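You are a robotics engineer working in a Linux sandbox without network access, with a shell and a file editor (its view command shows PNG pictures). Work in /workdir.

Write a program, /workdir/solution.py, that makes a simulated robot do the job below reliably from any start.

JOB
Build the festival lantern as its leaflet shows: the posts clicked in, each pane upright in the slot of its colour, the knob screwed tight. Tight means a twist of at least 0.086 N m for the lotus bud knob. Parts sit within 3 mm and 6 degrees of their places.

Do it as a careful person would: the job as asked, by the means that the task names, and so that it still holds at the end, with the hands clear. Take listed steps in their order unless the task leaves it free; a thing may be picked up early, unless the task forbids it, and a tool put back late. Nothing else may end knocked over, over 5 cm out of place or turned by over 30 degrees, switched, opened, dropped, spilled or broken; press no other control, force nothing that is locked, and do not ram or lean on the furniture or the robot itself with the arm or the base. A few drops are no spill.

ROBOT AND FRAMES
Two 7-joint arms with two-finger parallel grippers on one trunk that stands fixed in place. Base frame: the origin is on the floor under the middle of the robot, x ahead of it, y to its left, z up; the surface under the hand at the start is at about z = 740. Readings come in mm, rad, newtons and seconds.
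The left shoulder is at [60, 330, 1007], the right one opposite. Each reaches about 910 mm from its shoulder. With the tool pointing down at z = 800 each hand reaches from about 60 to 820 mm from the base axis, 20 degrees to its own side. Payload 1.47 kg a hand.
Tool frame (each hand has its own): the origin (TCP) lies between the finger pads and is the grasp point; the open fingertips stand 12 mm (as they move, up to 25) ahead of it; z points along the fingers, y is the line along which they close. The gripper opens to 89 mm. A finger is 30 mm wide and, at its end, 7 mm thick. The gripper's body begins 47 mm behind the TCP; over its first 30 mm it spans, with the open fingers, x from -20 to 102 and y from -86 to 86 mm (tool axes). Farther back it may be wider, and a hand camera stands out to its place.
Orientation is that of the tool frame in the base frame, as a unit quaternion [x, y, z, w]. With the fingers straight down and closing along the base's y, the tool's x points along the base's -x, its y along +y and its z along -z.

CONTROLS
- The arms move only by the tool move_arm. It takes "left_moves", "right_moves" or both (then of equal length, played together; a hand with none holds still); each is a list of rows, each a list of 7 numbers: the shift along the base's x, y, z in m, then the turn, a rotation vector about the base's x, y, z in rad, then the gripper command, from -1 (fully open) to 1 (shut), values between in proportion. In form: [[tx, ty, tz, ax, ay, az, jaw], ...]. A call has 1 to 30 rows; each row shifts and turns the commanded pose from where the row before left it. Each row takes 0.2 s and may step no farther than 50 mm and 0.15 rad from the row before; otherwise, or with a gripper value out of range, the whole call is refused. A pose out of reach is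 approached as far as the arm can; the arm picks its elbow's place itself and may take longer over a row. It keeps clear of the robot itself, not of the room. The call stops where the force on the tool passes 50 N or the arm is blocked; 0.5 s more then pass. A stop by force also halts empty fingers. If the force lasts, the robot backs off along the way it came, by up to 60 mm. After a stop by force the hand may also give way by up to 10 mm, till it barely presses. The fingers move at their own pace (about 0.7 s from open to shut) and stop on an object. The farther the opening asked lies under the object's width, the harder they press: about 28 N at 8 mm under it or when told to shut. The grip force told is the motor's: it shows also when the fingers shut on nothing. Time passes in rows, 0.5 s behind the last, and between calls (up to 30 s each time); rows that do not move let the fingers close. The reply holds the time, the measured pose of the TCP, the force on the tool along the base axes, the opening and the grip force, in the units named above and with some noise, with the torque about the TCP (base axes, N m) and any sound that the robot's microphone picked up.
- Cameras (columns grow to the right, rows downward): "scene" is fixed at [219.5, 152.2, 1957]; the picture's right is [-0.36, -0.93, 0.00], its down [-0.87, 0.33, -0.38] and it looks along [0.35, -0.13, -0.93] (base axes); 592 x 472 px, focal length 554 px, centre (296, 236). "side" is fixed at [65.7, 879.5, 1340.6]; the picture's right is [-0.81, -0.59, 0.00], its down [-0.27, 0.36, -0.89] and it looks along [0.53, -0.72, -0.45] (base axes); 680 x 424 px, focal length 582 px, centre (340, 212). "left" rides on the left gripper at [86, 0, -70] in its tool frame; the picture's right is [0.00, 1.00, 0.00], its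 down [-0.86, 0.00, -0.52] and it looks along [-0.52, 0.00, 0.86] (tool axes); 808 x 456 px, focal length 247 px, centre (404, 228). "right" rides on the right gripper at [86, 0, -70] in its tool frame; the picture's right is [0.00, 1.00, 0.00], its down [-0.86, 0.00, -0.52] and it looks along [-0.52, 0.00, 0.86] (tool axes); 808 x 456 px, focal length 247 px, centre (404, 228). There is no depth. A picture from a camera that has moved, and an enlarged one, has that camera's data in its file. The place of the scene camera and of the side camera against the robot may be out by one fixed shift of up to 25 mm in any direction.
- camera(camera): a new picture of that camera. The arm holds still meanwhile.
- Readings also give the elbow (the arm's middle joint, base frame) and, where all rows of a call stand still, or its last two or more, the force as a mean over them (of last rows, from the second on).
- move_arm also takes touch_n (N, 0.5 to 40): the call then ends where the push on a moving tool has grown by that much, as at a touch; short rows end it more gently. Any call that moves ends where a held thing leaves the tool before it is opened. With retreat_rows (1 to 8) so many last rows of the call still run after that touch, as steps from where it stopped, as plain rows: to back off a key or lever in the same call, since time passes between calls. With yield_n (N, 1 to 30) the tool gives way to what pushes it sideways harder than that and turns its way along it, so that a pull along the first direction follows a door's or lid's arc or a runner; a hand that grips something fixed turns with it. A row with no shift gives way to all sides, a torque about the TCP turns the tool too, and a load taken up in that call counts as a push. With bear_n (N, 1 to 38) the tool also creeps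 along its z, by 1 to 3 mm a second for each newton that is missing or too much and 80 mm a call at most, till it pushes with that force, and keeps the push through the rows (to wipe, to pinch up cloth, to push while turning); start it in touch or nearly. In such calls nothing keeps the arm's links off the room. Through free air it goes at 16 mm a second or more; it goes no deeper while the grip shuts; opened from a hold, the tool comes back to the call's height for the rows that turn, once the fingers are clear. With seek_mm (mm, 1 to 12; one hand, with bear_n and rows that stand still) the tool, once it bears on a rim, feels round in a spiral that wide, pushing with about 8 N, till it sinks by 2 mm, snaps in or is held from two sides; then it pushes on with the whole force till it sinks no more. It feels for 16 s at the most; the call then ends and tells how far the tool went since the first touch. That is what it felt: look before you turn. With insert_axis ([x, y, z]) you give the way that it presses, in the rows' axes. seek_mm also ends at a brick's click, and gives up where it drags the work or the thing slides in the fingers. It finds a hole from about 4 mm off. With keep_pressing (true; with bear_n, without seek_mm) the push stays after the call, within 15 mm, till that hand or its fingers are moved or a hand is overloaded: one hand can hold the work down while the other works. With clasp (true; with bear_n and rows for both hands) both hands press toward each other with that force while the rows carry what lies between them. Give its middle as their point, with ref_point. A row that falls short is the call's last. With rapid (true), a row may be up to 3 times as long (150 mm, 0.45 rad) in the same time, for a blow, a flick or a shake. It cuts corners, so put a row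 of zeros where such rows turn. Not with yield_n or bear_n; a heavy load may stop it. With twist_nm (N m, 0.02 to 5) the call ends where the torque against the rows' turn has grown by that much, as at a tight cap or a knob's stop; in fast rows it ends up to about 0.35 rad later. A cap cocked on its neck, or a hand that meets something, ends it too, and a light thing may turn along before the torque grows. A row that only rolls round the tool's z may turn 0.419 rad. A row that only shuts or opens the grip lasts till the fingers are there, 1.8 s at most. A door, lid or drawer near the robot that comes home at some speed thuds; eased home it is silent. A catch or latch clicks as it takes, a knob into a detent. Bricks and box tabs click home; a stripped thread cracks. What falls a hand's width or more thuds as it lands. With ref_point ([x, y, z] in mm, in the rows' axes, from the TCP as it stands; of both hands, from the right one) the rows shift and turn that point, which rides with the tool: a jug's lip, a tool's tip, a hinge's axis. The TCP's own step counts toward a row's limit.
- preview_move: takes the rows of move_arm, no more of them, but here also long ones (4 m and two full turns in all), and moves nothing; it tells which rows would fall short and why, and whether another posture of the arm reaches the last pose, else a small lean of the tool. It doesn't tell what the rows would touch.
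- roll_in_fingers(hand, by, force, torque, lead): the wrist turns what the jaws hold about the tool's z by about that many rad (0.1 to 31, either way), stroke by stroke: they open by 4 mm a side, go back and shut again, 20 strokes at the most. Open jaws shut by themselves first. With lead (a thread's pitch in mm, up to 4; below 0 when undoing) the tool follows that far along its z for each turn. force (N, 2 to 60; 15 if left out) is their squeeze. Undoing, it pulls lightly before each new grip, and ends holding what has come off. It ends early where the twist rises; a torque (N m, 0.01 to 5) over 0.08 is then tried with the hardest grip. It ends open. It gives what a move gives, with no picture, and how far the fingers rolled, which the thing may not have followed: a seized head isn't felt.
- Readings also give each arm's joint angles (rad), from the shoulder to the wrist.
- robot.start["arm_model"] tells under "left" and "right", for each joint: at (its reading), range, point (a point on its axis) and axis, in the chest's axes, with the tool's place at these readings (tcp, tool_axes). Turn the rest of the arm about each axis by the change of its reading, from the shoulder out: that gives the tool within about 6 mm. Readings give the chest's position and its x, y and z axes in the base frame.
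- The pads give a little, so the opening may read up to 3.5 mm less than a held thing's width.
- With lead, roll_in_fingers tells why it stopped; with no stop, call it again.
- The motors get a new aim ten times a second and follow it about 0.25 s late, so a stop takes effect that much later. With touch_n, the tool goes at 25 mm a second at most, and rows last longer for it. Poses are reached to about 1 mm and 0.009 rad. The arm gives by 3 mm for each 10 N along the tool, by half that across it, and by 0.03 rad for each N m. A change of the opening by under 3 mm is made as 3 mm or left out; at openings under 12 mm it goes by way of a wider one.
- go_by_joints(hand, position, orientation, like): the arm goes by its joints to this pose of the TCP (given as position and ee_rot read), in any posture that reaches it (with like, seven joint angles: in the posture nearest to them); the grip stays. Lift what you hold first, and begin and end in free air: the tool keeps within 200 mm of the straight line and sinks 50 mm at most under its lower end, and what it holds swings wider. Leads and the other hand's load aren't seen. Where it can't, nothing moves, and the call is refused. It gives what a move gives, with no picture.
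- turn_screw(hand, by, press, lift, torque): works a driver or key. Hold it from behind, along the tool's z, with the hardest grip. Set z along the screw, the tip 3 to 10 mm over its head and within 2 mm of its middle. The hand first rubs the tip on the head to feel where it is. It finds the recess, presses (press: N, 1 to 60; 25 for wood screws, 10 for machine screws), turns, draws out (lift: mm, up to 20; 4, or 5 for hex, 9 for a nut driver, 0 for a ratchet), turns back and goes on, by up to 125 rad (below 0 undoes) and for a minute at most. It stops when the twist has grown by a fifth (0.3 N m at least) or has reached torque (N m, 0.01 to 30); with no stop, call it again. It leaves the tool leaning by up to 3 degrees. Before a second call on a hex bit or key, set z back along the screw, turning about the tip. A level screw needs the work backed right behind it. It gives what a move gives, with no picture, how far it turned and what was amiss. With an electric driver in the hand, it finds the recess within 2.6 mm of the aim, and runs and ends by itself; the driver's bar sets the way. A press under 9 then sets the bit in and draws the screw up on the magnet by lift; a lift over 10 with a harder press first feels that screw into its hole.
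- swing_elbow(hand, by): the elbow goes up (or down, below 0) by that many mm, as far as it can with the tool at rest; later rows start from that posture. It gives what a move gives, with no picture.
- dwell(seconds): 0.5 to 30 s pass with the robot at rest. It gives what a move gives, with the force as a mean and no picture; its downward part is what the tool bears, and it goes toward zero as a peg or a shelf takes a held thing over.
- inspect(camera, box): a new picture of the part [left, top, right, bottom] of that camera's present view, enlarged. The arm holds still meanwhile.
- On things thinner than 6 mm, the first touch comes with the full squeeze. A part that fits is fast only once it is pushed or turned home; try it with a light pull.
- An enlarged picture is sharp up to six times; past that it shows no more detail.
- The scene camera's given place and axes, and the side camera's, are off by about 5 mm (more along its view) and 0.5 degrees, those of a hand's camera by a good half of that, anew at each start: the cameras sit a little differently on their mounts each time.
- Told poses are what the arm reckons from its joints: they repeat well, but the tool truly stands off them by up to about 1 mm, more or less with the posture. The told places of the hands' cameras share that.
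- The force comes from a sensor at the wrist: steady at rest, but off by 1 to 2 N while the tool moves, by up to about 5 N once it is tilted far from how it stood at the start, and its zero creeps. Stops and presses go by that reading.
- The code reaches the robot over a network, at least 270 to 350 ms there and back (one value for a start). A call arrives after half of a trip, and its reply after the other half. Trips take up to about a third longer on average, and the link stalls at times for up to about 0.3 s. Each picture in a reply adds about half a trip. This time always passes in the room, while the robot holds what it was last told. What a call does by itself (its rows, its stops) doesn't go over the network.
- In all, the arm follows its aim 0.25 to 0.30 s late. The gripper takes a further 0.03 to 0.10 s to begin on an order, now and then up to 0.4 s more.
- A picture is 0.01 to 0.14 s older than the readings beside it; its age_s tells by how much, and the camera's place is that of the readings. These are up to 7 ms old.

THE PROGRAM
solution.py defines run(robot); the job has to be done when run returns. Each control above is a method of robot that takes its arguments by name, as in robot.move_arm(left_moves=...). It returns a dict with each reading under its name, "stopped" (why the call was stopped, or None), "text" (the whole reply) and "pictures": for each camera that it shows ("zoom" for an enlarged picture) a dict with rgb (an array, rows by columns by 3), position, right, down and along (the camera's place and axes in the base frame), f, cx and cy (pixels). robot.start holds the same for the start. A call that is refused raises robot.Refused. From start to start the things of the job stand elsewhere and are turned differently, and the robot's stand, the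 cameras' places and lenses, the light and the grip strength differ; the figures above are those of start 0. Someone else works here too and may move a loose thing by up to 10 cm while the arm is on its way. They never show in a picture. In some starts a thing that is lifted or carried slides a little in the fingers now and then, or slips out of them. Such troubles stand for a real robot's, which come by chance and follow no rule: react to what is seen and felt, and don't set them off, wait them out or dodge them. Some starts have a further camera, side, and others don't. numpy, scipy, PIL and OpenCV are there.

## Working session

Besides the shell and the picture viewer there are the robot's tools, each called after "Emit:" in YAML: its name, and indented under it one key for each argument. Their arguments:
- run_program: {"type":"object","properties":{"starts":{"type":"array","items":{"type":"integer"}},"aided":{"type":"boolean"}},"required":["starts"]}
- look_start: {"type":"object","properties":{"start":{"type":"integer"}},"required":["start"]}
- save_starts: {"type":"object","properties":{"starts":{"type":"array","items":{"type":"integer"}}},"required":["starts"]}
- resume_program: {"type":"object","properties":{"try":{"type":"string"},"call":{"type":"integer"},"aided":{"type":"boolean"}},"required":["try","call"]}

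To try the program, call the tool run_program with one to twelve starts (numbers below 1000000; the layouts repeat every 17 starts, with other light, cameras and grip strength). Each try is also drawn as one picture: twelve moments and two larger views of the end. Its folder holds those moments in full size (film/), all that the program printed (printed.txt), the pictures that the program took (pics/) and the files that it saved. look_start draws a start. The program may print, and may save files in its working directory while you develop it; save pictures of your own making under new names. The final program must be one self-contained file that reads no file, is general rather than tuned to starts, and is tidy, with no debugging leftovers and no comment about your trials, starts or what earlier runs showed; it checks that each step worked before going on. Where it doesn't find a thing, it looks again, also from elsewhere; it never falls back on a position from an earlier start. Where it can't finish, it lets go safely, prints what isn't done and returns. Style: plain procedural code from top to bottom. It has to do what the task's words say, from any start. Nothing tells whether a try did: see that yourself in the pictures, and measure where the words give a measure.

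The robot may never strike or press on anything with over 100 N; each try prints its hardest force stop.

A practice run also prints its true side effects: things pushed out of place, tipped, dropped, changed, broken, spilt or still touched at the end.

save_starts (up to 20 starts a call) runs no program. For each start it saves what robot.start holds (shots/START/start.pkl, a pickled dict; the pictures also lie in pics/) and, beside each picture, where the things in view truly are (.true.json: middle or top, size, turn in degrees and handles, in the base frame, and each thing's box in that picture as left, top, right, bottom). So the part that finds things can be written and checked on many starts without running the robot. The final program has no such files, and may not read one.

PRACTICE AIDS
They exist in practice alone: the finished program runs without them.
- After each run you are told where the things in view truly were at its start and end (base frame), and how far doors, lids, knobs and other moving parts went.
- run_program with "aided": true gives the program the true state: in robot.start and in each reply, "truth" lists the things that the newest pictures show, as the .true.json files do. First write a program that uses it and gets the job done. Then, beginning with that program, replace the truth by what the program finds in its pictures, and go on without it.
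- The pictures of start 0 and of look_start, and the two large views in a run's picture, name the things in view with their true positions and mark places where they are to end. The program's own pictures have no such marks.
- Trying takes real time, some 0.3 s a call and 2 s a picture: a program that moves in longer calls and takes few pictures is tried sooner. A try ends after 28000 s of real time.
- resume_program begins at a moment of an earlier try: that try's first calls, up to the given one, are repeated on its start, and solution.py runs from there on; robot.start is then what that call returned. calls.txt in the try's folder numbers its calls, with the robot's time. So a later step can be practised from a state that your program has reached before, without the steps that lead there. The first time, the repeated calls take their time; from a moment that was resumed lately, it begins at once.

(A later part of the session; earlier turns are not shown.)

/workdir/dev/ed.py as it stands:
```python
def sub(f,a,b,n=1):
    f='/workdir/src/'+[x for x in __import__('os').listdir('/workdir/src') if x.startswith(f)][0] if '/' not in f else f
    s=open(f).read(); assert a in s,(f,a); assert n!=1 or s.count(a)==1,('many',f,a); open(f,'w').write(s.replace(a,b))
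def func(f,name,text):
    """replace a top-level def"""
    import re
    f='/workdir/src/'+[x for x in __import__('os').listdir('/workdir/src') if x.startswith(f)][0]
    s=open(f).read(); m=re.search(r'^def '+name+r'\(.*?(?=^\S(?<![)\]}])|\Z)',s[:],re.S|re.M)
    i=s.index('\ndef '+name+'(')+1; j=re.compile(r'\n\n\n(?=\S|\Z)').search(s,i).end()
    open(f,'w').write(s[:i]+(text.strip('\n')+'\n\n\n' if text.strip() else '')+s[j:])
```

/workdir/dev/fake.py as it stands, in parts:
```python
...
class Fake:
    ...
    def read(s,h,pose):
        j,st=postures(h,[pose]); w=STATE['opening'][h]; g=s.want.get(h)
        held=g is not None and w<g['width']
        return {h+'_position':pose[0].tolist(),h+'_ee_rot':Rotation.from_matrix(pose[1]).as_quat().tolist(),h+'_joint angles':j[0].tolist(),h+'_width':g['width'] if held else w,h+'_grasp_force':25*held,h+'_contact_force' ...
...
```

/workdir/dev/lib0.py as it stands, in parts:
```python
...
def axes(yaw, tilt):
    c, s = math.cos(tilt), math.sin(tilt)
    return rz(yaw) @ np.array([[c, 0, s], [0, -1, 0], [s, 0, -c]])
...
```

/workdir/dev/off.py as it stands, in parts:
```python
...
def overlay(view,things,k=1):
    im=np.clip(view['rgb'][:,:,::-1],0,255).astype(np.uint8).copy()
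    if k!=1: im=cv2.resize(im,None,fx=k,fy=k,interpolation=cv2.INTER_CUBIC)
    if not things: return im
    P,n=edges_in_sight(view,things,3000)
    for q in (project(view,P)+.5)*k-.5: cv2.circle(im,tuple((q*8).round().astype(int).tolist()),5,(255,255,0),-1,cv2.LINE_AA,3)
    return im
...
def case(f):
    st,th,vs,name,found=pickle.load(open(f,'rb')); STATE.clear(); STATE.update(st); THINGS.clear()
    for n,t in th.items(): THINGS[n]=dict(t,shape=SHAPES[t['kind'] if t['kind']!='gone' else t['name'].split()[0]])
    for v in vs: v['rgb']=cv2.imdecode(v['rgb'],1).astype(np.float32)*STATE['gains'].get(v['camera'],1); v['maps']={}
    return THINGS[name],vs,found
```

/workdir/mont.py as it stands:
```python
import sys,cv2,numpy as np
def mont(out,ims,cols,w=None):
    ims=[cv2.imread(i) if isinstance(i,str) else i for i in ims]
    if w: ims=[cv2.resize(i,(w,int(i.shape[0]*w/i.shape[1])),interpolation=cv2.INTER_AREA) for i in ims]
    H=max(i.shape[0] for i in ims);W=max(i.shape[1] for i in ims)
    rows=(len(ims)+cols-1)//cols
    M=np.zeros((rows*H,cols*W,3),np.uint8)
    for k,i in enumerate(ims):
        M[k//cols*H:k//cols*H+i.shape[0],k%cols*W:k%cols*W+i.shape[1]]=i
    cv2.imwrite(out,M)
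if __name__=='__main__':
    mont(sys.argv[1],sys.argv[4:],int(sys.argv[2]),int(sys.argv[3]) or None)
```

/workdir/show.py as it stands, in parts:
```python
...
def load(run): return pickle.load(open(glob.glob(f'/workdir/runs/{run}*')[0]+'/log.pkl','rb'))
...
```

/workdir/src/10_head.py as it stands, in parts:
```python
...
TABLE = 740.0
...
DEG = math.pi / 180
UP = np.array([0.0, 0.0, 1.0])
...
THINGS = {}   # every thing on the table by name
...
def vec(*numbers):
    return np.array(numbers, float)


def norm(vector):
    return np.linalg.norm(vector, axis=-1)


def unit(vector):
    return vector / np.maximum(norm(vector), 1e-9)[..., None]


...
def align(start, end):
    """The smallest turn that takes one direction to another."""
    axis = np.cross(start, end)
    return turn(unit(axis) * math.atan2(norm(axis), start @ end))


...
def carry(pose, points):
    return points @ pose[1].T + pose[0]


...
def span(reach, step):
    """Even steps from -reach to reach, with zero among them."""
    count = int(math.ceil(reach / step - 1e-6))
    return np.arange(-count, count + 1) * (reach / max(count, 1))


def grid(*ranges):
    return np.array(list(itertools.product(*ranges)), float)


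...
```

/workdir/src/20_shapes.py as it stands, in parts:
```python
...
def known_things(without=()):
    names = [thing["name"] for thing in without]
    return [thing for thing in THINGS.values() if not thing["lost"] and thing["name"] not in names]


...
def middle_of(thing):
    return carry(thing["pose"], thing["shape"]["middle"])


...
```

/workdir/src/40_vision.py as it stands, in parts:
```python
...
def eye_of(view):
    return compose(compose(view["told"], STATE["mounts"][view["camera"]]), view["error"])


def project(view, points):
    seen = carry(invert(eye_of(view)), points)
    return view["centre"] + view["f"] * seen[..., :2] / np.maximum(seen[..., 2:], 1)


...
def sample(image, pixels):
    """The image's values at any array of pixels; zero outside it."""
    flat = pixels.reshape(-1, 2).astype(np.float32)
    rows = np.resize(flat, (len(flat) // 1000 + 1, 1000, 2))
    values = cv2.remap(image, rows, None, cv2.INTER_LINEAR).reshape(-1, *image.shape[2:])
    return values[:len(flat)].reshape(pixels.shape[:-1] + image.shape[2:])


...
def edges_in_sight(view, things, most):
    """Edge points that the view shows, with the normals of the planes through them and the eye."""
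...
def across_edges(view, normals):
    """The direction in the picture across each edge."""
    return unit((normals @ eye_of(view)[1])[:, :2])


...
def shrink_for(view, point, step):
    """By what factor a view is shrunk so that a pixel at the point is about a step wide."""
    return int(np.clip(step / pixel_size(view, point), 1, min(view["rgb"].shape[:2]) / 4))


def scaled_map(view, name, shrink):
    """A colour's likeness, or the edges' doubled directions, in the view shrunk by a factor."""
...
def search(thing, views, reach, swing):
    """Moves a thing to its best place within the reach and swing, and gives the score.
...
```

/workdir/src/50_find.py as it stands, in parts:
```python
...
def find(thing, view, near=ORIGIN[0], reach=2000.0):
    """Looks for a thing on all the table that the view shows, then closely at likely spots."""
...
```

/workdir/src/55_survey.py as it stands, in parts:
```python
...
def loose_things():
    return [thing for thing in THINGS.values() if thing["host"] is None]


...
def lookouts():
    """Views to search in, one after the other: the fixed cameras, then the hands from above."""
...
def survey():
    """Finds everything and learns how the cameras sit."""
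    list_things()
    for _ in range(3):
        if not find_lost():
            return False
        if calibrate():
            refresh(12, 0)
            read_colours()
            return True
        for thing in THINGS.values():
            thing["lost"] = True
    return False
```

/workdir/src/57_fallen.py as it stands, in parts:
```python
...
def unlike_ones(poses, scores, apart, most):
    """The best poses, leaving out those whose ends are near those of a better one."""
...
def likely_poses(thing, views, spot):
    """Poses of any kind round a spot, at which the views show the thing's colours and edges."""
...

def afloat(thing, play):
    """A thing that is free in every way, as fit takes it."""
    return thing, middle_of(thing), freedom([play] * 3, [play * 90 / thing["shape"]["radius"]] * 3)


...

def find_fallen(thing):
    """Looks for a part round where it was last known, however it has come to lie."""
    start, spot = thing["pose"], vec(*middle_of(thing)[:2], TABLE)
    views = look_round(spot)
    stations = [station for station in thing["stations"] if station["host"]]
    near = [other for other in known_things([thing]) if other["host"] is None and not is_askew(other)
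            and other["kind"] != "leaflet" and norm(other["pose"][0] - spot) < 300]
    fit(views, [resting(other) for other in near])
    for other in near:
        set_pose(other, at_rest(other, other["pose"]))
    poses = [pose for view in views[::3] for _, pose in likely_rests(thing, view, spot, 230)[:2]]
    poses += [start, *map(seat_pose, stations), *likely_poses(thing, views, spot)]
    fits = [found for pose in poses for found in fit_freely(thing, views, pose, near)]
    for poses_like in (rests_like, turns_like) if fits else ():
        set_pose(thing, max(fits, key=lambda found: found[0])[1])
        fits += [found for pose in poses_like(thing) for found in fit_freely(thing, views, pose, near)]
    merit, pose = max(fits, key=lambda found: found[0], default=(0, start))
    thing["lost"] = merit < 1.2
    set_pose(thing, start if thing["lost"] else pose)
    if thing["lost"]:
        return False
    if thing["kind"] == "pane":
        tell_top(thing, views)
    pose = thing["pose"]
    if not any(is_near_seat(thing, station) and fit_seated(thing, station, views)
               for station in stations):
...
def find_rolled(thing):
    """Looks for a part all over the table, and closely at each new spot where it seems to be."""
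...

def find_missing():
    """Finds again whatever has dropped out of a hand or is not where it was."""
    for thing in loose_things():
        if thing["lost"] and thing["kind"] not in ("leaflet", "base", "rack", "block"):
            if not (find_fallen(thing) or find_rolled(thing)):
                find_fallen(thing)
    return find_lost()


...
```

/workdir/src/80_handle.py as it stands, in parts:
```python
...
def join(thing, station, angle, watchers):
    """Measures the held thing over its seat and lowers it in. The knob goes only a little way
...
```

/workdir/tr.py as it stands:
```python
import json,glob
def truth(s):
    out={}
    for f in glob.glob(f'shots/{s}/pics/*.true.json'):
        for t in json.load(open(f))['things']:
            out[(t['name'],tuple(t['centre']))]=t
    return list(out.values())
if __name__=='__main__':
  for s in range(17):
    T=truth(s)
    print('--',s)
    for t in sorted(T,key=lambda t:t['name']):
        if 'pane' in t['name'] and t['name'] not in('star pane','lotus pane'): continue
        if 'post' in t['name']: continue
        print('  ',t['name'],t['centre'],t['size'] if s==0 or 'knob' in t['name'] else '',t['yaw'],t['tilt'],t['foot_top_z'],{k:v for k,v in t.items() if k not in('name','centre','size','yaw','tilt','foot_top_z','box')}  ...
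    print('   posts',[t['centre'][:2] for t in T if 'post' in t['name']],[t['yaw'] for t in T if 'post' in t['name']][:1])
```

View /workdir/v/a.png

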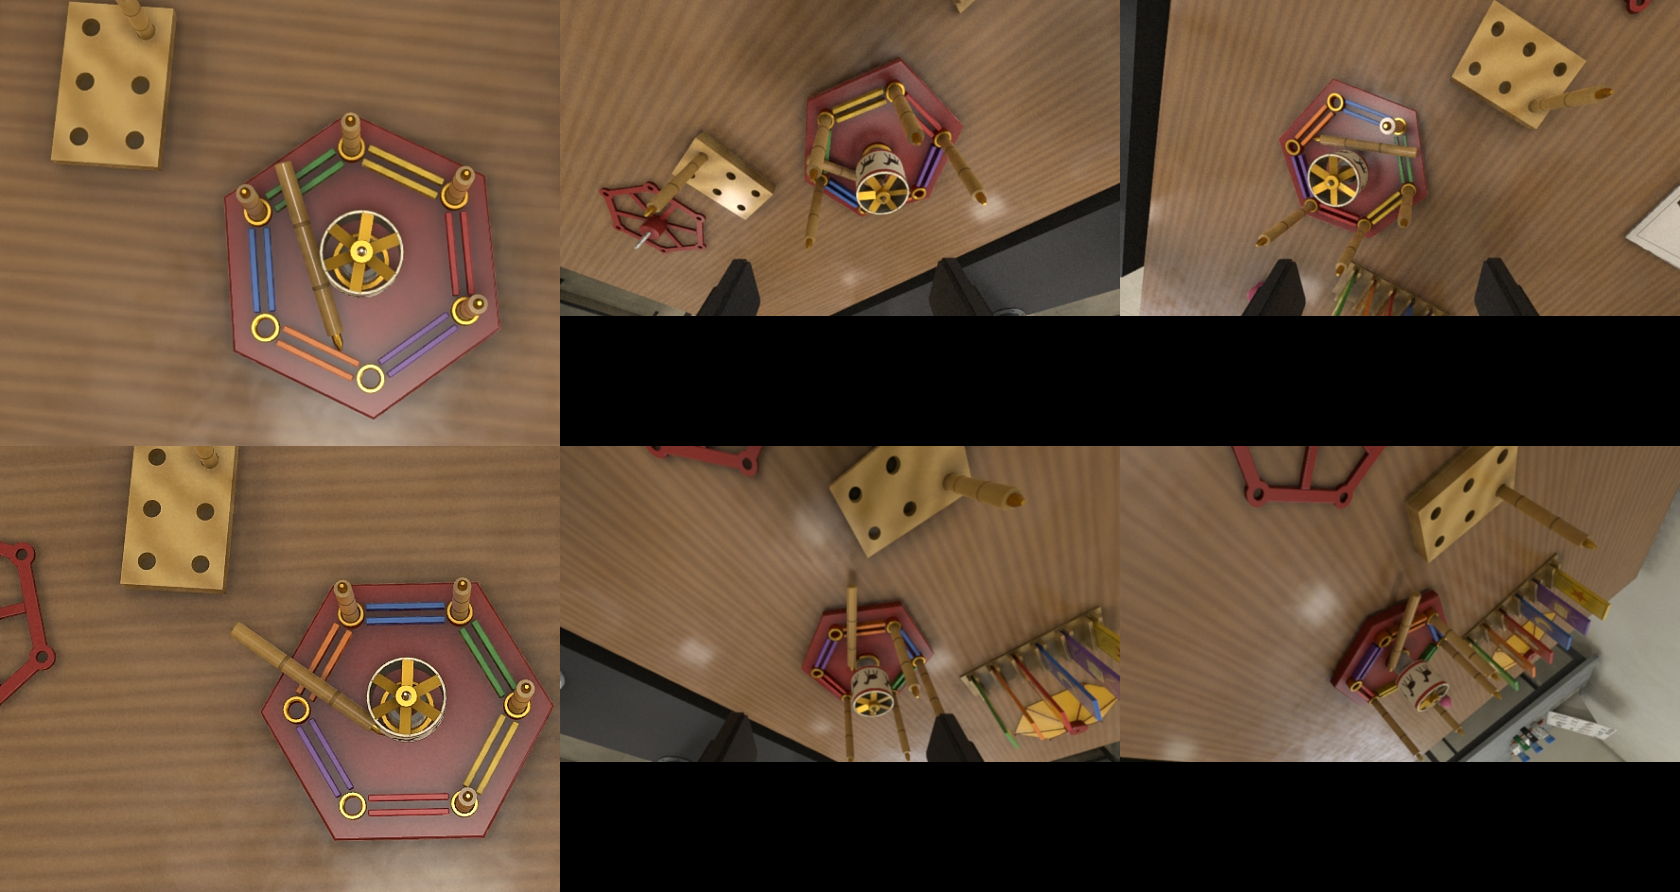

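```bash
cd /workdir; sed -n '/^def sample_map/,/^def resting/p' src/40_vision.py | head -230
```

```text
def sample_map(view, name, shrink, pixels):
    return sample(scaled_map(view, name, shrink), (pixels + 0.5) / shrink - 0.5)


def edge_offsets(view, points, normals, reach):
    """How far, in mm across each edge, the picture shows it from its place; and if it does."""
    if "smooth" not in view["maps"]:
        view["maps"]["smooth"] = np.log(cv2.GaussianBlur(view["rgb"], (0, 0), 0.8) + 25)
    pixels, across = project(view, points), across_edges(view, normals)
    size = pixel_size(view, points) * norm((normals @ eye_of(view)[1])[:, :2])
    width = np.maximum(reach / size, 1.2)
    steps = np.linspace(-2, 2, 33)
    line = pixels[:, None] + (width[:, None] * steps)[..., None] * across[:, None]
    slope = 0
    for aside in (-1.5, 0, 1.5):
        here = line + aside * (across[:, ::-1] * (1, -1))[:, None]
        half = (np.maximum(width / 8, 0.8)[:, None] * across)[:, None]
        slope = slope + (sample(view["maps"]["smooth"], here + half)
                         - sample(view["maps"]["smooth"], here - half)) / 3
    slope = norm(slope)
    before, middle, after = slope[:, :-2], slope[:, 1:-1], slope[:, 2:]
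    peaks = (middle > before) & (middle >= after) & (middle > 0.03)
    merit = peaks * np.minimum(middle, 0.3) * np.exp(-steps[1:-1] ** 2)
    best = np.arange(len(points)), merit.argmax(1)
    fine = 0.5 * (before - after)[best] / np.minimum((before - 2 * middle + after)[best], -1e-6)
    return (steps[1:-1][best[1]] + np.clip(fine, -1, 1) / 8) * width * size, peaks[best]


def evidence(things, views):
    """The shares of the things' edges and colours that the views bear out; the edges' count."""
    found, alike = [np.zeros(0)], [np.zeros(0)]
    for view in views:
        points, normals = edges_in_sight(view, things, 400)
        dots, colours = dots_in_sight(view, things, 200)
        if len(points) < 8 or not len(dots):
            continue
        offsets, seen = edge_offsets(view, points, normals, 1.0)
        found.append(seen & (np.abs(offsets) < 0.45 + 0.5 * pixel_size(view, points)))
        tints = chroma(sample(view["rgb"], project(view, dots)))
        alike += [likeness(tints[colours == c], COLOUR_NAMES[c]) for c in set(colours)]
    found, alike = np.concatenate(found), np.concatenate(alike)
    return (found.mean(), alike.mean(), len(found)) if len(found) else (0.0, 0.0, 0)


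# ---------------------------------------------------------------- fitting shapes to pictures

def pivot_of(thing):
    """What a thing turns about: the finger pads, its foot in a holder, or else its middle."""
    if thing["host"] in HANDS:
        return carry(tool_pose(thing["host"]), vec(0, 0, 12))
    return thing["pose"][0] if thing["host"] else middle_of(thing)


def surround(view, things, margin):
    """Points that the view shows just outside the things' outline."""
    skin, eye = skin_of(things), eye_of(view)
    seen = carry(invert(eye), skin[thinned(len(skin), 400)])
    depth = max(seen[:, 2].mean(), 1)
    flat = seen[:, :2] / np.maximum(seen[:, 2:], 1) * depth
    around = ring_of(1, 0, 24)[:, :2]
    farthest = flat[(around @ flat.T).argmax(1)] + margin * around
    farthest = np.r_[farthest, (farthest + np.roll(farthest, 1, 0)) / 2]
    return carry(eye, np.c_[farthest, np.full(48, depth)])


def sweep(thing, view, shifts, turns, step, most_dots, most_edges=0):
    """Scores the thing at each shift and each turn about its pivot."""
    start, pivot = thing["pose"], pivot_of(thing)
    members = family(thing) if step > 1.2 else firm_family(thing)
    shrink = shrink_for(view, middle_of(thing), step)
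    scores = np.zeros((len(turns), len(shifts)))
    for row, rotation in zip(scores, turns):
        set_pose(thing, pivoted(start, turn(rotation), pivot))
        dots, colours = dots_in_sight(view, members, most_dots)
        for colour in set(colours):
            pixels = project(view, dots[colours == colour] + shifts[:, None])
            row += sample_map(view, COLOUR_NAMES[colour], shrink, pixels).sum(1) / (len(dots) + 5)
        if thing["host"] is None:
            pixels = project(view, surround(view, members, 3 + step) + shifts[:, None])
            row += 0.4 * (sample_map(view, "wood", shrink, pixels).mean(1) - 1)
        if most_edges:
            points, normals = edges_in_sight(view, members, most_edges)
            x, y = across_edges(view, normals).T
            field = sample_map(view, "edges", shrink, project(view, points + shifts[:, None]))
            row += (field * np.c_[x * x - y * y, 2 * x * y]).sum((1, 2)) / (len(points) + 10)
    set_pose(thing, start)
    return scores


def search(thing, views, reach, swing):
    """Moves a thing to its best place within the reach and swing, and gives the score.

    A resting thing moves in the table's plane, a held one in that of the finger pads."""
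    radius, fold, axes = thing["shape"]["radius"], thing["shape"]["fold"], LEVEL
    if thing["host"] in HANDS:
        axes = tool_pose(thing["host"])[1][:, [2, 0, 1]]
    elif is_upright(thing["pose"]):
        swing = min(swing, math.pi / fold) if fold else 0.0
    finest = max(1.0, 0.7 * pixel_size(views[0], middle_of(thing)))
    while True:
        step = max(reach / 11, swing * radius / 28, finest)
        shifts = grid(span(reach, step), span(reach, step), [0]) @ axes.T
        turns = np.outer(span(swing, 2 * step / radius), axes[:, 2])
        scores = np.mean([sweep(thing, view, shifts, turns, step, 150, 250) for view in views], 0)
        row, column = np.unravel_index(scores.argmax(), scores.shape)
        set_pose(thing, shifted(pivoted(thing["pose"], turn(turns[row]), pivot_of(thing)),
                                shifts[column]))
        if step <= finest:
            return scores.max()
        reach, swing = min(reach, 2 * step), min(swing, 4 * step / radius)


def freedom(shifts, turns, axes=LEVEL):
    """How far something may be off: mm along and degrees about these axes, as a weight matrix."""
    weights = np.zeros((6, 6))
    weights[:3, :3] = axes / np.square(shifts) @ axes.T
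    weights[3:, 3:] = axes / np.square(np.multiply(turns, DEG)) @ axes.T
    return weights


def fit(views, free, reaches=(2.5, 1.5, 1.0, 0.7, 0.7)):
    """Fits things to the edges in the views by robust least squares.

    free lists (thing, pivot, freedom); each thing's riders go with it. Each view may be a little
    off as well, the first hand's least. Gives the covariance of the things' poses."""
    weights = [weight for _, _, weight in free]
    for view in views:
        shift, angle = (0.8, 0.15) if view["camera"] in HANDS else (2.0, 0.1)
        if view["camera"] == views[0]["camera"] in HANDS:
            shift, angle = 0.1, 0.03
        weights.append(freedom([shift] * 3, [angle] * 3))
        view["error"] = ORIGIN
    prior = np.zeros((6 * len(weights), 6 * len(weights)))
    for k, weight in enumerate(weights):
        prior[6 * k:6 * k + 6, 6 * k:6 * k + 6] = weight
    pivots = [carry(invert(thing["pose"]), pivot) for thing, pivot, _ in free]
    moved = np.zeros(len(prior))
    for reach in reaches:
        matrix, pull = prior.copy(), -prior @ moved
        for (v, view), (k, (thing, _, _)) in itertools.product(enumerate(views), enumerate(free)):
            points, normals = edges_in_sight(view, firm_family(thing), 500)
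            if len(points) < 8:
                continue
            offsets, seen = edge_offsets(view, points, normals, reach)
            eye, size = eye_of(view), pixel_size(view, points)
            rows = np.zeros((len(points), len(weights), 6))
            rows[:, k] = np.c_[normals, np.cross(points - carry(thing["pose"], pivots[k]), normals)]
            rows[:, len(free) + v] = -np.c_[normals @ eye[1],
                                            np.cross(points - eye[0], normals) @ eye[1]]
            rows = rows.reshape(len(points), -1)
            trust = seen / (1 + (offsets / np.maximum(0.5 * reach, 0.5 * size)) ** 2)
            trust *= min(0.5, 60 / len(points)) / (0.2 ** 2 + (0.4 * size) ** 2)
            matrix += rows.T * trust @ rows
            pull += rows.T @ (trust * offsets)
        step = np.linalg.solve(matrix, pull)
        moved += step
        changes = [(change[:3], turn(change[3:])) for change in step.reshape(-1, 6)]
        for (thing, _, _), pivot, (shift, rotation) in zip(free, pivots, changes):
            pose = pivoted(thing["pose"], rotation, carry(thing["pose"], pivot))
            set_pose(thing, shifted(pose, shift))
        for view, change in zip(views, changes[len(free):]):
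            view["error"] = compose(view["error"], change)
    return np.linalg.inv(matrix)[:6 * len(free), :6 * len(free)]


def resting(thing, reach=6.0):
```

```bash
cd /workdir; sed -n '1,/^def sample_map/p' src/40_vision.py; cat dev/t9.py
```

```text
# ---------------------------------------------------------------- pictures

def camera_pose(picture):
    axes = np.array([picture["right"], picture["down"], picture["along"]], float).T
    return vec(*picture["position"]), Rotation.from_matrix(axes).as_matrix()


def make_view(camera, picture):
    """A picture with its camera's data, colour-balanced on the table's wood."""
    view = {"camera": camera, "told": camera_pose(picture), "error": ORIGIN, "f": picture["f"],
            "centre": vec(picture["cx"], picture["cy"]) - 0.5, "maps": {},
            "rgb": np.asarray(picture["rgb"], np.float32), **robot_in_view(camera)}
    if camera not in STATE["gains"]:
        table = grid(range(260, 1000, 12), range(-620, 620, 12), [TABLE])
        table = table[in_sight(view, table, [])]
        if len(table) > 50:
            wood = np.median(sample(view["rgb"], project(view, table)), axis=0)
            STATE["gains"][camera] = (vec(130, 98, 66) / wood).astype(np.float32)
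    view["rgb"] = view["rgb"] * STATE["gains"].get(camera, 1)
    return view


def robot_in_view(camera):
    """The grippers as boxes and the arms as balls, for telling what they hide from a camera."""
    grippers, balls = {}, np.zeros((0, 4))
    for hand in HANDS:
        boxes = hand_boxes(STATE[hand + "_width"])
        if hand == camera:
            boxes = boxes[:9]
        else:
            middles, radii = arm_balls(hand, np.array([STATE[hand + "_joint angles"]]))
            balls = np.r_[balls, np.c_[middles[0], radii + 10]]
        planes = [np.r_[np.c_[-LEVEL, low], np.c_[LEVEL, -high]] for low, high in boxes]
        grippers[hand] = np.array(planes), tool_pose(hand)
    return {"grippers": grippers, "balls": balls}


def eye_of(view):
    return compose(compose(view["told"], STATE["mounts"][view["camera"]]), view["error"])


def project(view, points):
    seen = carry(invert(eye_of(view)), points)
    return view["centre"] + view["f"] * seen[..., :2] / np.maximum(seen[..., 2:], 1)


def pixel_size(view, points):
    return np.maximum(carry(invert(eye_of(view)), points)[..., 2], 1) / view["f"]


def sample(image, pixels):
    """The image's values at any array of pixels; zero outside it."""
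    flat = pixels.reshape(-1, 2).astype(np.float32)
    rows = np.resize(flat, (len(flat) // 1000 + 1, 1000, 2))
    values = cv2.remap(image, rows, None, cv2.INTER_LINEAR).reshape(-1, *image.shape[2:])
    return values[:len(flat)].reshape(pixels.shape[:-1] + image.shape[2:])


def photo(camera, points=None):
    """A new view; with points, enlarged to the part that holds them. None if they are not in it."""
    if points is None:
        return make_view(camera, STATE["robot"].camera(camera=camera)["pictures"][camera])
    lens = lens_of(camera)
    size = vec(*lens["rgb"].shape[1::-1])
    pixels = project(lens, points)
    low, high = np.clip(pixels.min(0), 0, size), np.clip(pixels.max(0), 0, size)
    if (high - low).min() < 4:
        return None
    half = np.maximum((high - low) / 2 + 3, size / 12)
    box = np.r_[np.maximum((low + high) / 2 - half, 0), np.minimum((low + high) / 2 + half, size)]
    reply = STATE["robot"].inspect(camera=camera, box=[int(edge) for edge in box])
    return make_view(camera, reply["pictures"]["zoom"])


def lens_of(camera):
    """A camera's first view, moved to where the camera and the arms are now."""
    first = STATE["first views"][camera]
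    if camera in HANDS:
        first = lens_at(first, tool_pose(camera))
    return dict(first, **robot_in_view(camera))


def lens_at(view, tool):
    """A hand's view as it would be with the tool at another pose."""
    planes, pose = view["grippers"][view["camera"]]
    return dict(view, told=compose(tool, compose(invert(pose), view["told"])),
                grippers={**view["grippers"], view["camera"]: (planes, tool)})


def room_round(things, margin):
    """Points that enclose the things with a margin."""
    skin = skin_of(things)
    return (skin[thinned(len(skin), 300), None] + margin * np.r_[LEVEL, -LEVEL]).reshape(-1, 3)


# ---------------------------------------------------------------- what a camera can see

def behind(solids, pose, points, eye):
    """Which points are hidden from the eye by convex solids that stand at the pose."""
    points, eye = carry(invert(pose), points), carry(invert(pose), eye)
    at_point = (solids[..., :3] @ points.T + solids[..., 3:] + 0.3).astype(np.float32)
    at_eye = (solids[..., :3] @ eye + solids[..., 3] + 0.3).astype(np.float32)[..., None]
    crossing = at_point / (at_point - at_eye + 1e-6)
    enters = np.where(at_point > 0, np.where(at_eye > 0, 2, crossing), 0).max(1)
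    leaves = np.where(at_eye > 0, crossing, 1).min(1)
    return (enters < leaves).any(0)


def passes_balls(balls, points, eye):
    """For each ball (middle, radius) and each point: whether the line of sight meets the ball."""
    rays, middles = points - eye, balls[:, :3] - eye
    lengths, along = (rays * rays).sum(1), middles @ rays.T
    share = np.clip(along / lengths, 0, 1)
    gaps = (middles * middles).sum(1)[:, None] - 2 * share * along + share ** 2 * lengths
    return gaps < balls[:, 3:] ** 2


def in_picture(view, points):
    pixels = project(view, points)
    inside = ((pixels > 4) & (pixels < vec(*view["rgb"].shape[1::-1]) - 5)).all(1)
    return inside & (pixel_size(view, points) * view["f"] > 25)


def in_sight(view, points, things):
    """Which points lie in the picture and are hidden neither by the things nor by the robot."""
    eye = eye_of(view)[0]
    seen = in_picture(view, points) & ~passes_balls(view["balls"], points, eye).any(0)
    blocks = [(planes, tool, tool[0], 190) for planes, tool in view["grippers"].values()]
    blocks += [(thing["shape"]["solids"], thing["pose"], middle_of(thing), thing["shape"]["radius"])
               for thing in things]
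    balls = np.reshape([[*middle, radius] for _, _, middle, radius in blocks], (-1, 4))
    for (solids, pose, _, _), near in zip(blocks, passes_balls(balls, points, eye)):
        near &= seen
        if near.any():
            seen[near] = ~behind(solids, pose, points[near], eye)
    return seen


def with_others(view, things):
    """The things and all else that may hide them."""
    return things if view.get("alone") else things + known_things(things)


def outline(thing, eye):
    """Points with directions on the thing's edges and, as the eye sees them, its round sides."""
    shape, eye = thing["shape"], carry(invert(thing["pose"]), eye)
    middles, radius, slope = shape["rods"][:, :3], shape["rods"][:, 3], shape["rods"][:, 4]
    to_eye = eye - middles
    cosine = (radius + slope * to_eye[:, 2]) / np.maximum(norm(to_eye[:, :2]), 1e-6)
    edges = [shape["edges"]]
    for side in (-1, 1):
        angle = np.arctan2(to_eye[:, 1], to_eye[:, 0]) + side * np.arccos(np.clip(cosine, -1, 1))
        outward = np.c_[np.cos(angle), np.sin(angle), 0 * angle]
        edges.append(np.c_[middles + radius[:, None] * outward,
                           unit(slope[:, None] * outward + UP)][np.abs(cosine) < 0.9])
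    edges = np.vstack(edges)
    return carry(thing["pose"], edges[:, :3]), edges[:, 3:] @ thing["pose"][1].T


def edges_in_sight(view, things, most):
    """Edge points that the view shows, with the normals of the planes through them and the eye."""
    eye = eye_of(view)[0]
    points, directions = map(np.vstack, zip(*[outline(thing, eye) for thing in things]))
    normals = np.cross(directions, unit(points - eye))
    keep = np.flatnonzero((norm(normals) > 0.25) & in_picture(view, points))
    keep = keep[thinned(len(keep), 2 * most)]
    keep = keep[in_sight(view, points[keep], with_others(view, things))]
    keep = keep[thinned(len(keep), most)]
    return points[keep], unit(normals[keep])


def dots_in_sight(view, things, most):
    """Points of the things' skins that the view shows, with their colours' numbers."""
    rows, total = [], sum(len(thing["shape"]["dots"]) for thing in things)
    for thing in things:
        dots = thing["shape"]["dots"]
        dots = dots[:4 * most * len(dots) // total + 1]
        points, normals = carry(thing["pose"], dots[:, :3]), dots[:, 3:6] @ thing["pose"][1].T
        colours = dots[:, 6].copy()
        if thing["colour"]:
            colours[:] = COLOUR_NAMES.index(thing["colour"])
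        facing = (normals * unit(eye_of(view)[0] - points)).sum(1) > 0.15
        rows.append(np.c_[points, colours][facing])
    rows = np.vstack(rows)
    rows = rows[in_sight(view, rows[:, :3], with_others(view, things))]
    rows = rows[thinned(len(rows), most)]
    return rows[:, :3], rows[:, 3].astype(int)


def across_edges(view, normals):
    """The direction in the picture across each edge."""
    return unit((normals @ eye_of(view)[1])[:, :2])


# ---------------------------------------------------------------- colours and edges

def chroma(rgb):
    logs = np.log(rgb + 12)
    return logs[..., :2] - logs[..., 1:]


def colour_distance(tints, name):
    if name == "dyed":
        return np.min([colour_distance(tints, colour) for colour in PANE_ORDER], axis=0)
    dull, strong = np.reshape(COLOURS[name], (2, 2)).astype(np.float32)
    share = np.clip((tints - dull) @ (strong - dull) / norm(strong - dull) ** 2, 0, 1)
    return norm(tints - dull - share[..., None] * (strong - dull))


def likeness(tints, name):
    """From 0 to 1, how much these tints are of this colour rather than of the table's."""
    own, wood = (1 / (1 + (colour_distance(tints, n) / 0.12) ** 2) for n in (name, "wood"))
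    if name == "wood":
        return own
    foreign = np.clip(1 - 2.5 * wood, 0, 1)
    return 0.8 * own ** 2 / (own ** 2 + wood ** 2 + 0.05) + 0.2 * foreign


def shrunk(image, factor):
    small = cv2.resize(image, None, fx=1 / factor, fy=1 / factor, interpolation=cv2.INTER_AREA)
    return cv2.GaussianBlur(small, (0, 0), 0.6)


def shrink_for(view, point, step):
    """By what factor a view is shrunk so that a pixel at the point is about a step wide."""
    return int(np.clip(step / pixel_size(view, point), 1, min(view["rgb"].shape[:2]) / 4))


def scaled_map(view, name, shrink):
    """A colour's likeness, or the edges' doubled directions, in the view shrunk by a factor."""
    maps = view["maps"]
    if (name, shrink) not in maps and name == "edges":
        logs = np.log(shrunk(view["rgb"], shrink) + 25)
        across, down = cv2.Sobel(logs, -1, 1, 0) / 8, cv2.Sobel(logs, -1, 0, 1) / 8
        field = np.dstack([(across ** 2 - down ** 2).sum(2), (2 * across * down).sum(2)])
        maps[name, shrink] = cv2.GaussianBlur(field / (norm(field)[..., None] + 0.004), (0, 0), 0.5)
    elif (name, shrink) not in maps:
        first = 2 if shrink > 3 else 1
        if (name, -first) not in maps:
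            maps[name, -first] = likeness(chroma(shrunk(view["rgb"], first)), name)
        maps[name, shrink] = shrunk(maps[name, -first].astype(np.float32), shrink / first)
    return maps[name, shrink]


def sample_map(view, name, shrink, pixels):
# find_fallen on the saved cases
exec(open('/workdir/dev/off.py').read())
import re
_ff=fit_freely
def fit_freely(t,v,p,n):
    r=_ff(t,v,p,n); ALL.extend(r); return r
fs=sorted(glob.glob('data/fallen/'+sys.argv[1]+'*.pkl')); k,n=map(int,sys.argv[2].split('/'))
for f in fs[k::n]:
    t,vs,found=case(f); ALL=[]; look_round=lambda s: vs; t0=time.time()
    ok=find_fallen(t); m=middle_of(t); tr=re.findall(r"\[([-\d., ]+)\] yaw (\S+) tilt (\d+)",found.split('TRUTH')[-1])
    tr=min([(norm(vec(*eval(a))-m),a,c) for a,b,c in tr],default=(0,'','')); ALL.sort(key=lambda r:-r[0])
    rivals=[r for r in ALL if norm(r[1][0]-ALL[0][1][0])>8][:1]
    print(os.path.basename(f)[:-4],t['name'],ok,m.round(),f'tilt {lean_of(t)/DEG:.0f}',t['host'],'askew' if is_askew(t) else '',f'| off {tr[0]:.1f} tilt {tr[2]} |',*[f'{r[0]:.2f}' for r in ALL[:1]+rivals],f'{time.time()-t0:.0f}s',flush=True)
```

```bash
cd /workdir; python3 - <<'E'
exec(open('dev/ed.py').read())
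sub('57','''def afloat(thing, play):''','''def rod_merits(view, field, shrink, middles, ways):
    """How well a map of edges shows both long sides of a post that lies at each middle and way."""
    normals = unit(np.cross(ways, middles - eye_of(view)[0]))
    x, y = across_edges(view, normals).T
    axis = middles + np.linspace(-58, 58, 12)[:, None, None] * ways
    sides = [(sample(field, (project(view, axis + side * normals) + 0.5) / shrink - 0.5)
              * np.c_[x * x - y * y, 2 * x * y]).sum(2) for side in (-6, 6)]
    return np.minimum(*sides).clip(0).mean(0)


def likely_rods(post, views, spot):
    """Poses round a spot at which the views show a post's long edges where nothing known has any.
    Each is first sought level in one view, and then along that view's lines of sight."""
    maps, poses, merits = [], [], []
    for view in views:
        shrink = shrink_for(view, spot, 2.0)
        field = scaled_map(view, "edges", shrink)
        fresh = np.ones(field.shape[:2], np.uint8)
        for x, y in project(view, edges_in_sight(view, known_things([post]), 9999)[0]) / shrink:
            cv2.circle(fresh, (int(x), int(y)), 1, 0, -1)
        maps.append((view, field * fresh[..., None], shrink))
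    flat = grid(span(170, 14), span(170, 2.5), [24])
    level = [(spot + point, axes[:, 0]) for axes in map(spin, np.arange(0, 180, 3) * DEG)
             for point in flat @ axes.T]
    middles, ways = map(np.array, zip(*level))
    heights = TABLE + grid(range(6, 130, 3), range(6, 130, 3))
    for view, field, shrink in maps:
        scores, eye = rod_merits(view, field, shrink, middles, ways), eye_of(view)[0]
        for _ in range(4):
            k = scores.argmax()
            scores[(norm(middles - middles[k]) < 25) & (np.abs(ways @ ways[k]) > 0.9)] = 0
            rays = middles[k] + np.outer((-55, 55), ways[k]) - eye
            ends = eye + rays * ((heights - eye[2]) / rays[:, 2])[..., None]
            tried = ends.mean(1), unit(ends[:, 1] - ends[:, 0])
            total = sum(rod_merits(*each, *tried) for each in maps)
            middle, way = (column[total.argmax()] for column in tried)
            poses.append((middle - 68 * way, align(UP, way)))
            merits.append(total.max())
    return unlike_ones(poses, np.array(merits), 40, 4)


def afloat(thing, play):''')
sub('57','''    poses += [start, *map(seat_pose, stations), *likely_poses(thing, views, spot)]
''','''    poses += [start, *map(seat_pose, stations), *likely_poses(thing, views, spot)]
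    poses += likely_rods(thing, views, spot) if thing["kind"] == "post" else []
''')
E
cat > dev/t18.py <<'E'
exec(open('/workdir/dev/off.py').read())
import re
k,n=map(int,sys.argv[1].split('/'))
fs=[f for f in sorted(glob.glob('data/fallen/*.pkl')) if pickle.load(open(f,'rb'))[3].startswith('post') and not re.search('start14_(339|527|715|896|1105|1272|1460|1641)',f)]
for f in fs[k::n]:
    t,vs,found=case(f); spot=vec(*middle_of(t)[:2],TABLE); t0=time.time()
    tr=re.findall(r"\[([-\d., ]+)\] yaw (\S+) tilt (\d+)",found.split('TRUTH')[-1]); m=re.search(r'\[([-\d. ]+)\] z',found)
    cs=[vec(*eval(a)) for a,_,_ in tr]+([vec(*map(float,m.group(1).split()))] if 'FOUND True' in found else [])
    L=likely_rods(t,vs,spot)
    print(f[12:-4],found.split()[1],cs and cs[-1].round(),cs and round(norm((cs[-1]-spot)[:2])),[round(min([norm(carry(p,t['shape']['middle'])-c) for c in cs],default=-1)) for p in L],f'{time.time()-t0:.0f}s',flush=True)
E
export OMP_NUM_THREADS=1 OPENBLAS_NUM_THREADS=1; python3 dev/t18.py 0/2 > /tmp/a.txt 2>&1 & python3 dev/t18.py 1/2 > /tmp/b.txt 2>&1; wait; cat /tmp/a.txt /tmp/b.txt
```

```text
026_start0_215 True [615. 136. 746.] 75 [36, 6, 39, 29] 4s
026_start12_205 True [611. 204. 812.] 2 [12, 209, 36, 104] 4s
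026_start7_303 True [ 746. -159.  802.] 203 [2, 22, 44, 25] 4s
027_start1_1043 True [589.  60. 812.] 1 [19, 7, 17, 33] 4s
027_start1_1240 True [589.  60. 812.] 1 [13, 22, 17, 116] 4s
027_start1_1437 True [589.  60. 812.] 2 [13, 10, 13, 34] 4s
027_start1_529 True [588.  83. 820.] 10 [159, 180, 114, 135] 4s
027_start1_747 True [589.  60. 812.] 2 [5, 21, 18, 22] 4s
027_start1_944 True [589.  61. 812.] 2 [16, 15, 38, 137] 4s
027_start2_816 True [668. 204. 831.] 82 [2, 21, 32, 43] 4s
027_start4_1159 False [] [] [-1, -1, -1, -1] 4s
027_start4_712 False [] [] [-1, -1, -1, -1] 4s
027_start4_876 False [] [] [-1, -1, -1, -1] 3s
027_start5_375 True [619. 136. 813.] 56 [175, 12, 144, 148] 4s
027_start5_571 True [618. 136. 813.] 2 [93, 72, 100, 169] 4s
027_start5_765 True [618. 135. 813.] 2 [90, 107, 86, 14] 4s
027_start6_1050 False [ 444. -356.  761.] 6 [9, 6, 18, 17] 4s
027_start6_286 True [505.  85. 776.] 29 [22, 5, 47, 227] 4s
027_start6_511 False [ 412. -356.  748.] 1 [12, 39, 67, 16] 3s
027_start6_790 False [ 439. -358.  764.] 2 [12, 14, 15, 12] 4s
027_start8_348 False [695. -35. 746.] 129 [2, 21, 25, 43] 4s
027_start8_587 False [611. 224. 746.] 81 [3, 29, 24, 56] 4s
027_start8_808 False [611. 224. 746.] 81 [3, 29, 24, 56] 4s
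027_start9_767 False [753. -19. 746.] 196 [15, 26, 33, 57] 4s
028_start10_745 True [690.  94. 746.] 158 [9, 33, 13, 29] 4s
028_start11_122 False [901.  46. 746.] 301 [295, 575, 296, 474] 4s
028_start11_557 True [596. 202. 759.] 78 [9, 11, 11, 18] 4s
028_start13_211 True [865.  58. 746.] 1 [5, 34, 19, 41] 3s
028_start14_179 True [804.  90. 746.] 211 [93, 22, 212, 227] 4s
028_start1_143 True [ 478. -146.  778.] 361 [405, 300, 424, 357] 2s
028_start3_191 False [488. -13. 771.] 19 [2, 25, 49, 23] 4s
028_start3_369 False [488. -13. 771.] 19 [25, 3, 49, 25] 4s
028_start3_647 False [491. -21. 771.] 557 [586, 587, 593, 587] 4s
028_start5_134 True [ 663. -176.  746.] 150 [10, 42, 18, 46] 4s
028_start5_581 False [515.  22. 776.] 605 [678, 761, 641, 746] 3s
028_start6_458 True [578. 254. 759.] 60 [7, 1, 33, 15] 4s
Traceback (most recent call last):
  File "/workdir/dev/t18.py", line 10, in <module>
    print(f[12:-4],found.split()[1],cs and cs[-1].round(),cs and round(norm((cs[-1]-spot)[:2])),[round(min([norm(carry(p,t['shape']['middle'])-c) for c in cs],default=-1)) for p in L],f'{time.time()-t0:.0f}s',flush=True)
                   ~~~~~~~~~~~~~^^^
IndexError: list index out of range
```

```bash
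cd /workdir; export OMP_NUM_THREADS=1 OPENBLAS_NUM_THREADS=1; (for c in 028_start3_191 028_start3_544 028_start5_438 028_start11_122 028_start13_115 027_start4_712 027_start8_348; do python3 dev/t9.py $c 0/1; done) > /tmp/a.txt 2>&1 & (for c in 028_start3_647 028_start5_581 027_start6_511 027_start6_790 027_start8_587 027_start9_767 028_start10_935; do python3 dev/t9.py $c 0/1; done) > /tmp/b.txt 2>&1; wait; cat /tmp/a.txt /tmp/b.txt
```

```text
028_start3_191 post 6 True [487. -13. 770.] tilt 97 None askew | off 1.0 tilt 97 | 1.30 1.03 34s
028_start3_544 post 5 False [506.  37. 990.] tilt 0 None askew | off 226.5 tilt 97 | 0.98 0.97 29s
028_start5_438 post 6 True [516.  22. 776.] tilt 90 None askew | off 1.4 tilt 90 | 1.28 1.16 42s
028_start11_122 post 2 False [601.  21. 991.] tilt 0 None askew | off 387.7 tilt 90 | 0.96 0.92 38s
028_start13_115 post 2 False [578.  37. 989.] tilt 0 None askew | off 376.4 tilt 90 | 1.00 0.92 34s
027_start4_712 post 5 True [630. 317. 746.] tilt 90 None  | off 0.0 tilt  | 1.52 1.30 49s
027_start8_348 post 2 True [694. -36. 746.] tilt 90 None  | off 1.2 tilt 90 | 1.71 1.49 44s
028_start3_647 post 5 False [1047.   23.  753.] tilt 88 None askew | off 557.8 tilt 97 | 0.90 0.81 20s
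028_start5_581 post 6 False [ 793. -516.  746.] tilt 90 None  | off 606.2 tilt 90 | 15s
027_start6_511 post 6 False [ 413. -357.  746.] tilt 90 None  | off 2.4 tilt 88 | 1.07 0.97 26s
027_start6_790 post 6 False [ 437. -358.  751.] tilt 90 None askew | off 12.9 tilt 74 | 1.01 0.58 30s
027_start8_587 post 4 True [611. 223. 746.] tilt 90 None  | off 0.6 tilt 90 | 1.65 1.45 45s
027_start9_767 post 4 True [753. -20. 746.] tilt 90 None  | off 0.7 tilt 90 | 1.89 1.63 45s
028_start10_935 post 5 True [385.  42. 767.] tilt 71 None askew | off 0.0 tilt  | 1.54 1.36 36s
```

```bash
cd /workdir; python3 - <<'E'
exec(open('dev/ed.py').read())
sub('57','def find_fallen(thing):','def find_fallen(thing, least=1.2):')
sub('57','merit < 1.2','merit < least')
func('57','find_missing','''
def find_missing():
    """Finds again whatever has dropped out of a hand or is not where it was."""
    holders = [THINGS[name] for name in ("base", "rack", "block")]
    return find_lost(holders) and all(
        find_fallen(thing) or find_rolled(thing) or find_fallen(thing, 1.05)
        for thing in THINGS.values() if thing["lost"] and thing["host"] is None)
''')
func('55','find_lost','''
def find_lost(things):
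    """Searches for those of the things that are lost, from one place after another."""
    views = lookouts()
    while any(thing["lost"] for thing in things):
        view = next(views, None)
        if view is None:
            return False
        for thing in things:
            if thing["lost"]:
                find(thing, view)
    return True
''')
sub('55','if not find_lost():','if not find_lost(loose_things()):')
E
grep -n "find_lost\|find_fallen" dev/*.py | cut -c1-140
cat > dev/t19.py <<'E'
exec(open('/workdir/dev/off.py').read())
ims=[]
for name in sys.argv[1:]:
    t,vs,found=case(f'data/fallen/{name}.pkl')
    for k in (0,2):
        im=overlay(vs[k],[]); cv2.imwrite(f'v/c{len(ims)}.png',cv2.resize(im,(560,400))); ims.append(f'v/c{len(ims)}.png')
os.system('python3 mont.py v/a.png 4 440 '+' '.join(ims))
E
python3 dev/t19.py 028_start10_1279 028_start13_728 028_start14_2310 028_start13_1598 027_start6_511 028_start14_179; cat src/30_arm.py | sed -n '/^def hand_boxes/,$p'
```

```text
dev/cases.py:1:# cuts the find_fallen calls of a run into data/fallen/*.pkl
dev/cases.py:7:        if '> find_fallen' in l:
dev/cases.py:8:            name=l.split('find_fallen ')[1].strip()
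dev/drop.py:28:_ff = find_fallen
dev/drop.py:29:def find_fallen(thing):
dev/log.py:106:for _n in 'shove plan_shove survey find_lost calibrate read_colours bring slide_base stand_knob plan_move plan_slide take gra
dev/t9.py:1:# find_fallen on the saved cases
dev/t9.py:10:    ok=find_fallen(t); m=middle_of(t); tr=re.findall(r"\[([-\d., ]+)\] yaw (\S+) tilt (\d+)",found.split('TRUTH')[-1])
def hand_boxes(width):
    """The lowest and highest corners of boxes in the tool frame that cover the gripper: four for
    the fingers' ends, four for their links, then the palm, the body and the camera."""
    half, tip, boxes = width / 2, fingertip(width), []
    for thick, low, high in ((8, tip - 18, tip), (14, tip - 38, tip - 18),
                             (27, tip - 55, tip - 38), (53 - 0.12 * width, -80, tip - 55)):
        boxes.append([-15, half, low, 15, half + thick, high])
        boxes.append([-15, -half - thick, low, 15, -half, high])
    boxes += [[-22, -38, -80, 22, 38, -47], [-33, -42, -150, 33, 42, -77],
              [-58, -22, -122, -30, 22, -79], [20, -9, -135, 85, 9, -88],
              [76, -17, -102, 112, 17, -61]]
    return np.array(boxes, float).reshape(-1, 2, 3)


def gripper_skin(hand):
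    """Points all over a gripper as it stands."""
    clouds = []
    for low, high in hand_boxes(STATE[hand + "_width"]):
        points = grid(*[np.linspace(a, b, int((b - a) / 9) + 2) for a, b in zip(low, high)])
        clouds.append(points[((points == low) | (points == high)).any(1)])
    return carry(tool_pose(hand), np.vstack(clouds))


def obstacles(hand, without=(), parked=False):
    """What a hand must keep off: the things' skins and, unless it will be parked, the other arm."""
    clouds, other = [skin_of(known_things(without))], other_hand(hand)
    if not parked:
        middles, radii = arm_balls(other, np.array([STATE[other + "_joint angles"]]))
        around = unit(grid(*[(-1, -0.3, 0.3, 1)] * 3))
        clouds += [middle + (radius + 15) * around for middle, radius in zip(middles[0], radii)]
        clouds.append(gripper_skin(other))
    return cKDTree(np.vstack(clouds))


def hand_gap(tree, pose, width):
    """The gripper's least distance from the obstacles, up to 40 mm."""
    near = tree.query_ball_point(carry(pose, vec(25, 0, -55)), 150)
    if not near:
        return 40.0
    points = carry(invert(pose), tree.data[near]).astype(np.float32)
    gap = 40.0
    for low, high in hand_boxes(width).astype(np.float32):
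        outside = np.maximum(np.maximum(low - points, points - high), 0)
        gap = min(gap, math.sqrt(np.einsum("ij,ij->i", outside, outside).min()))
    return gap


def table_gaps(pose, width):
    """The heights over the table of the fingers' ends and of the rest of the gripper."""
    up = pose[1][2]
    lowest = pose[0][2] - TABLE + (hand_boxes(width) * up).min(1).sum(1)
    return lowest[:4].min(), lowest[4:].min()


def arm_gaps(tree, hand, joints):
    """For rows of joint angles: the arm's least distance from the obstacles and the table."""
    middles, radii = arm_balls(hand, joints)
    distance = np.minimum(tree.query(middles, distance_upper_bound=150)[0], middles[..., 2] - TABLE)
    return (distance - radii).min(1)


def load_gap(tree, points):
    return min(tree.query(points, distance_upper_bound=40)[0].min(), 40.0)
```

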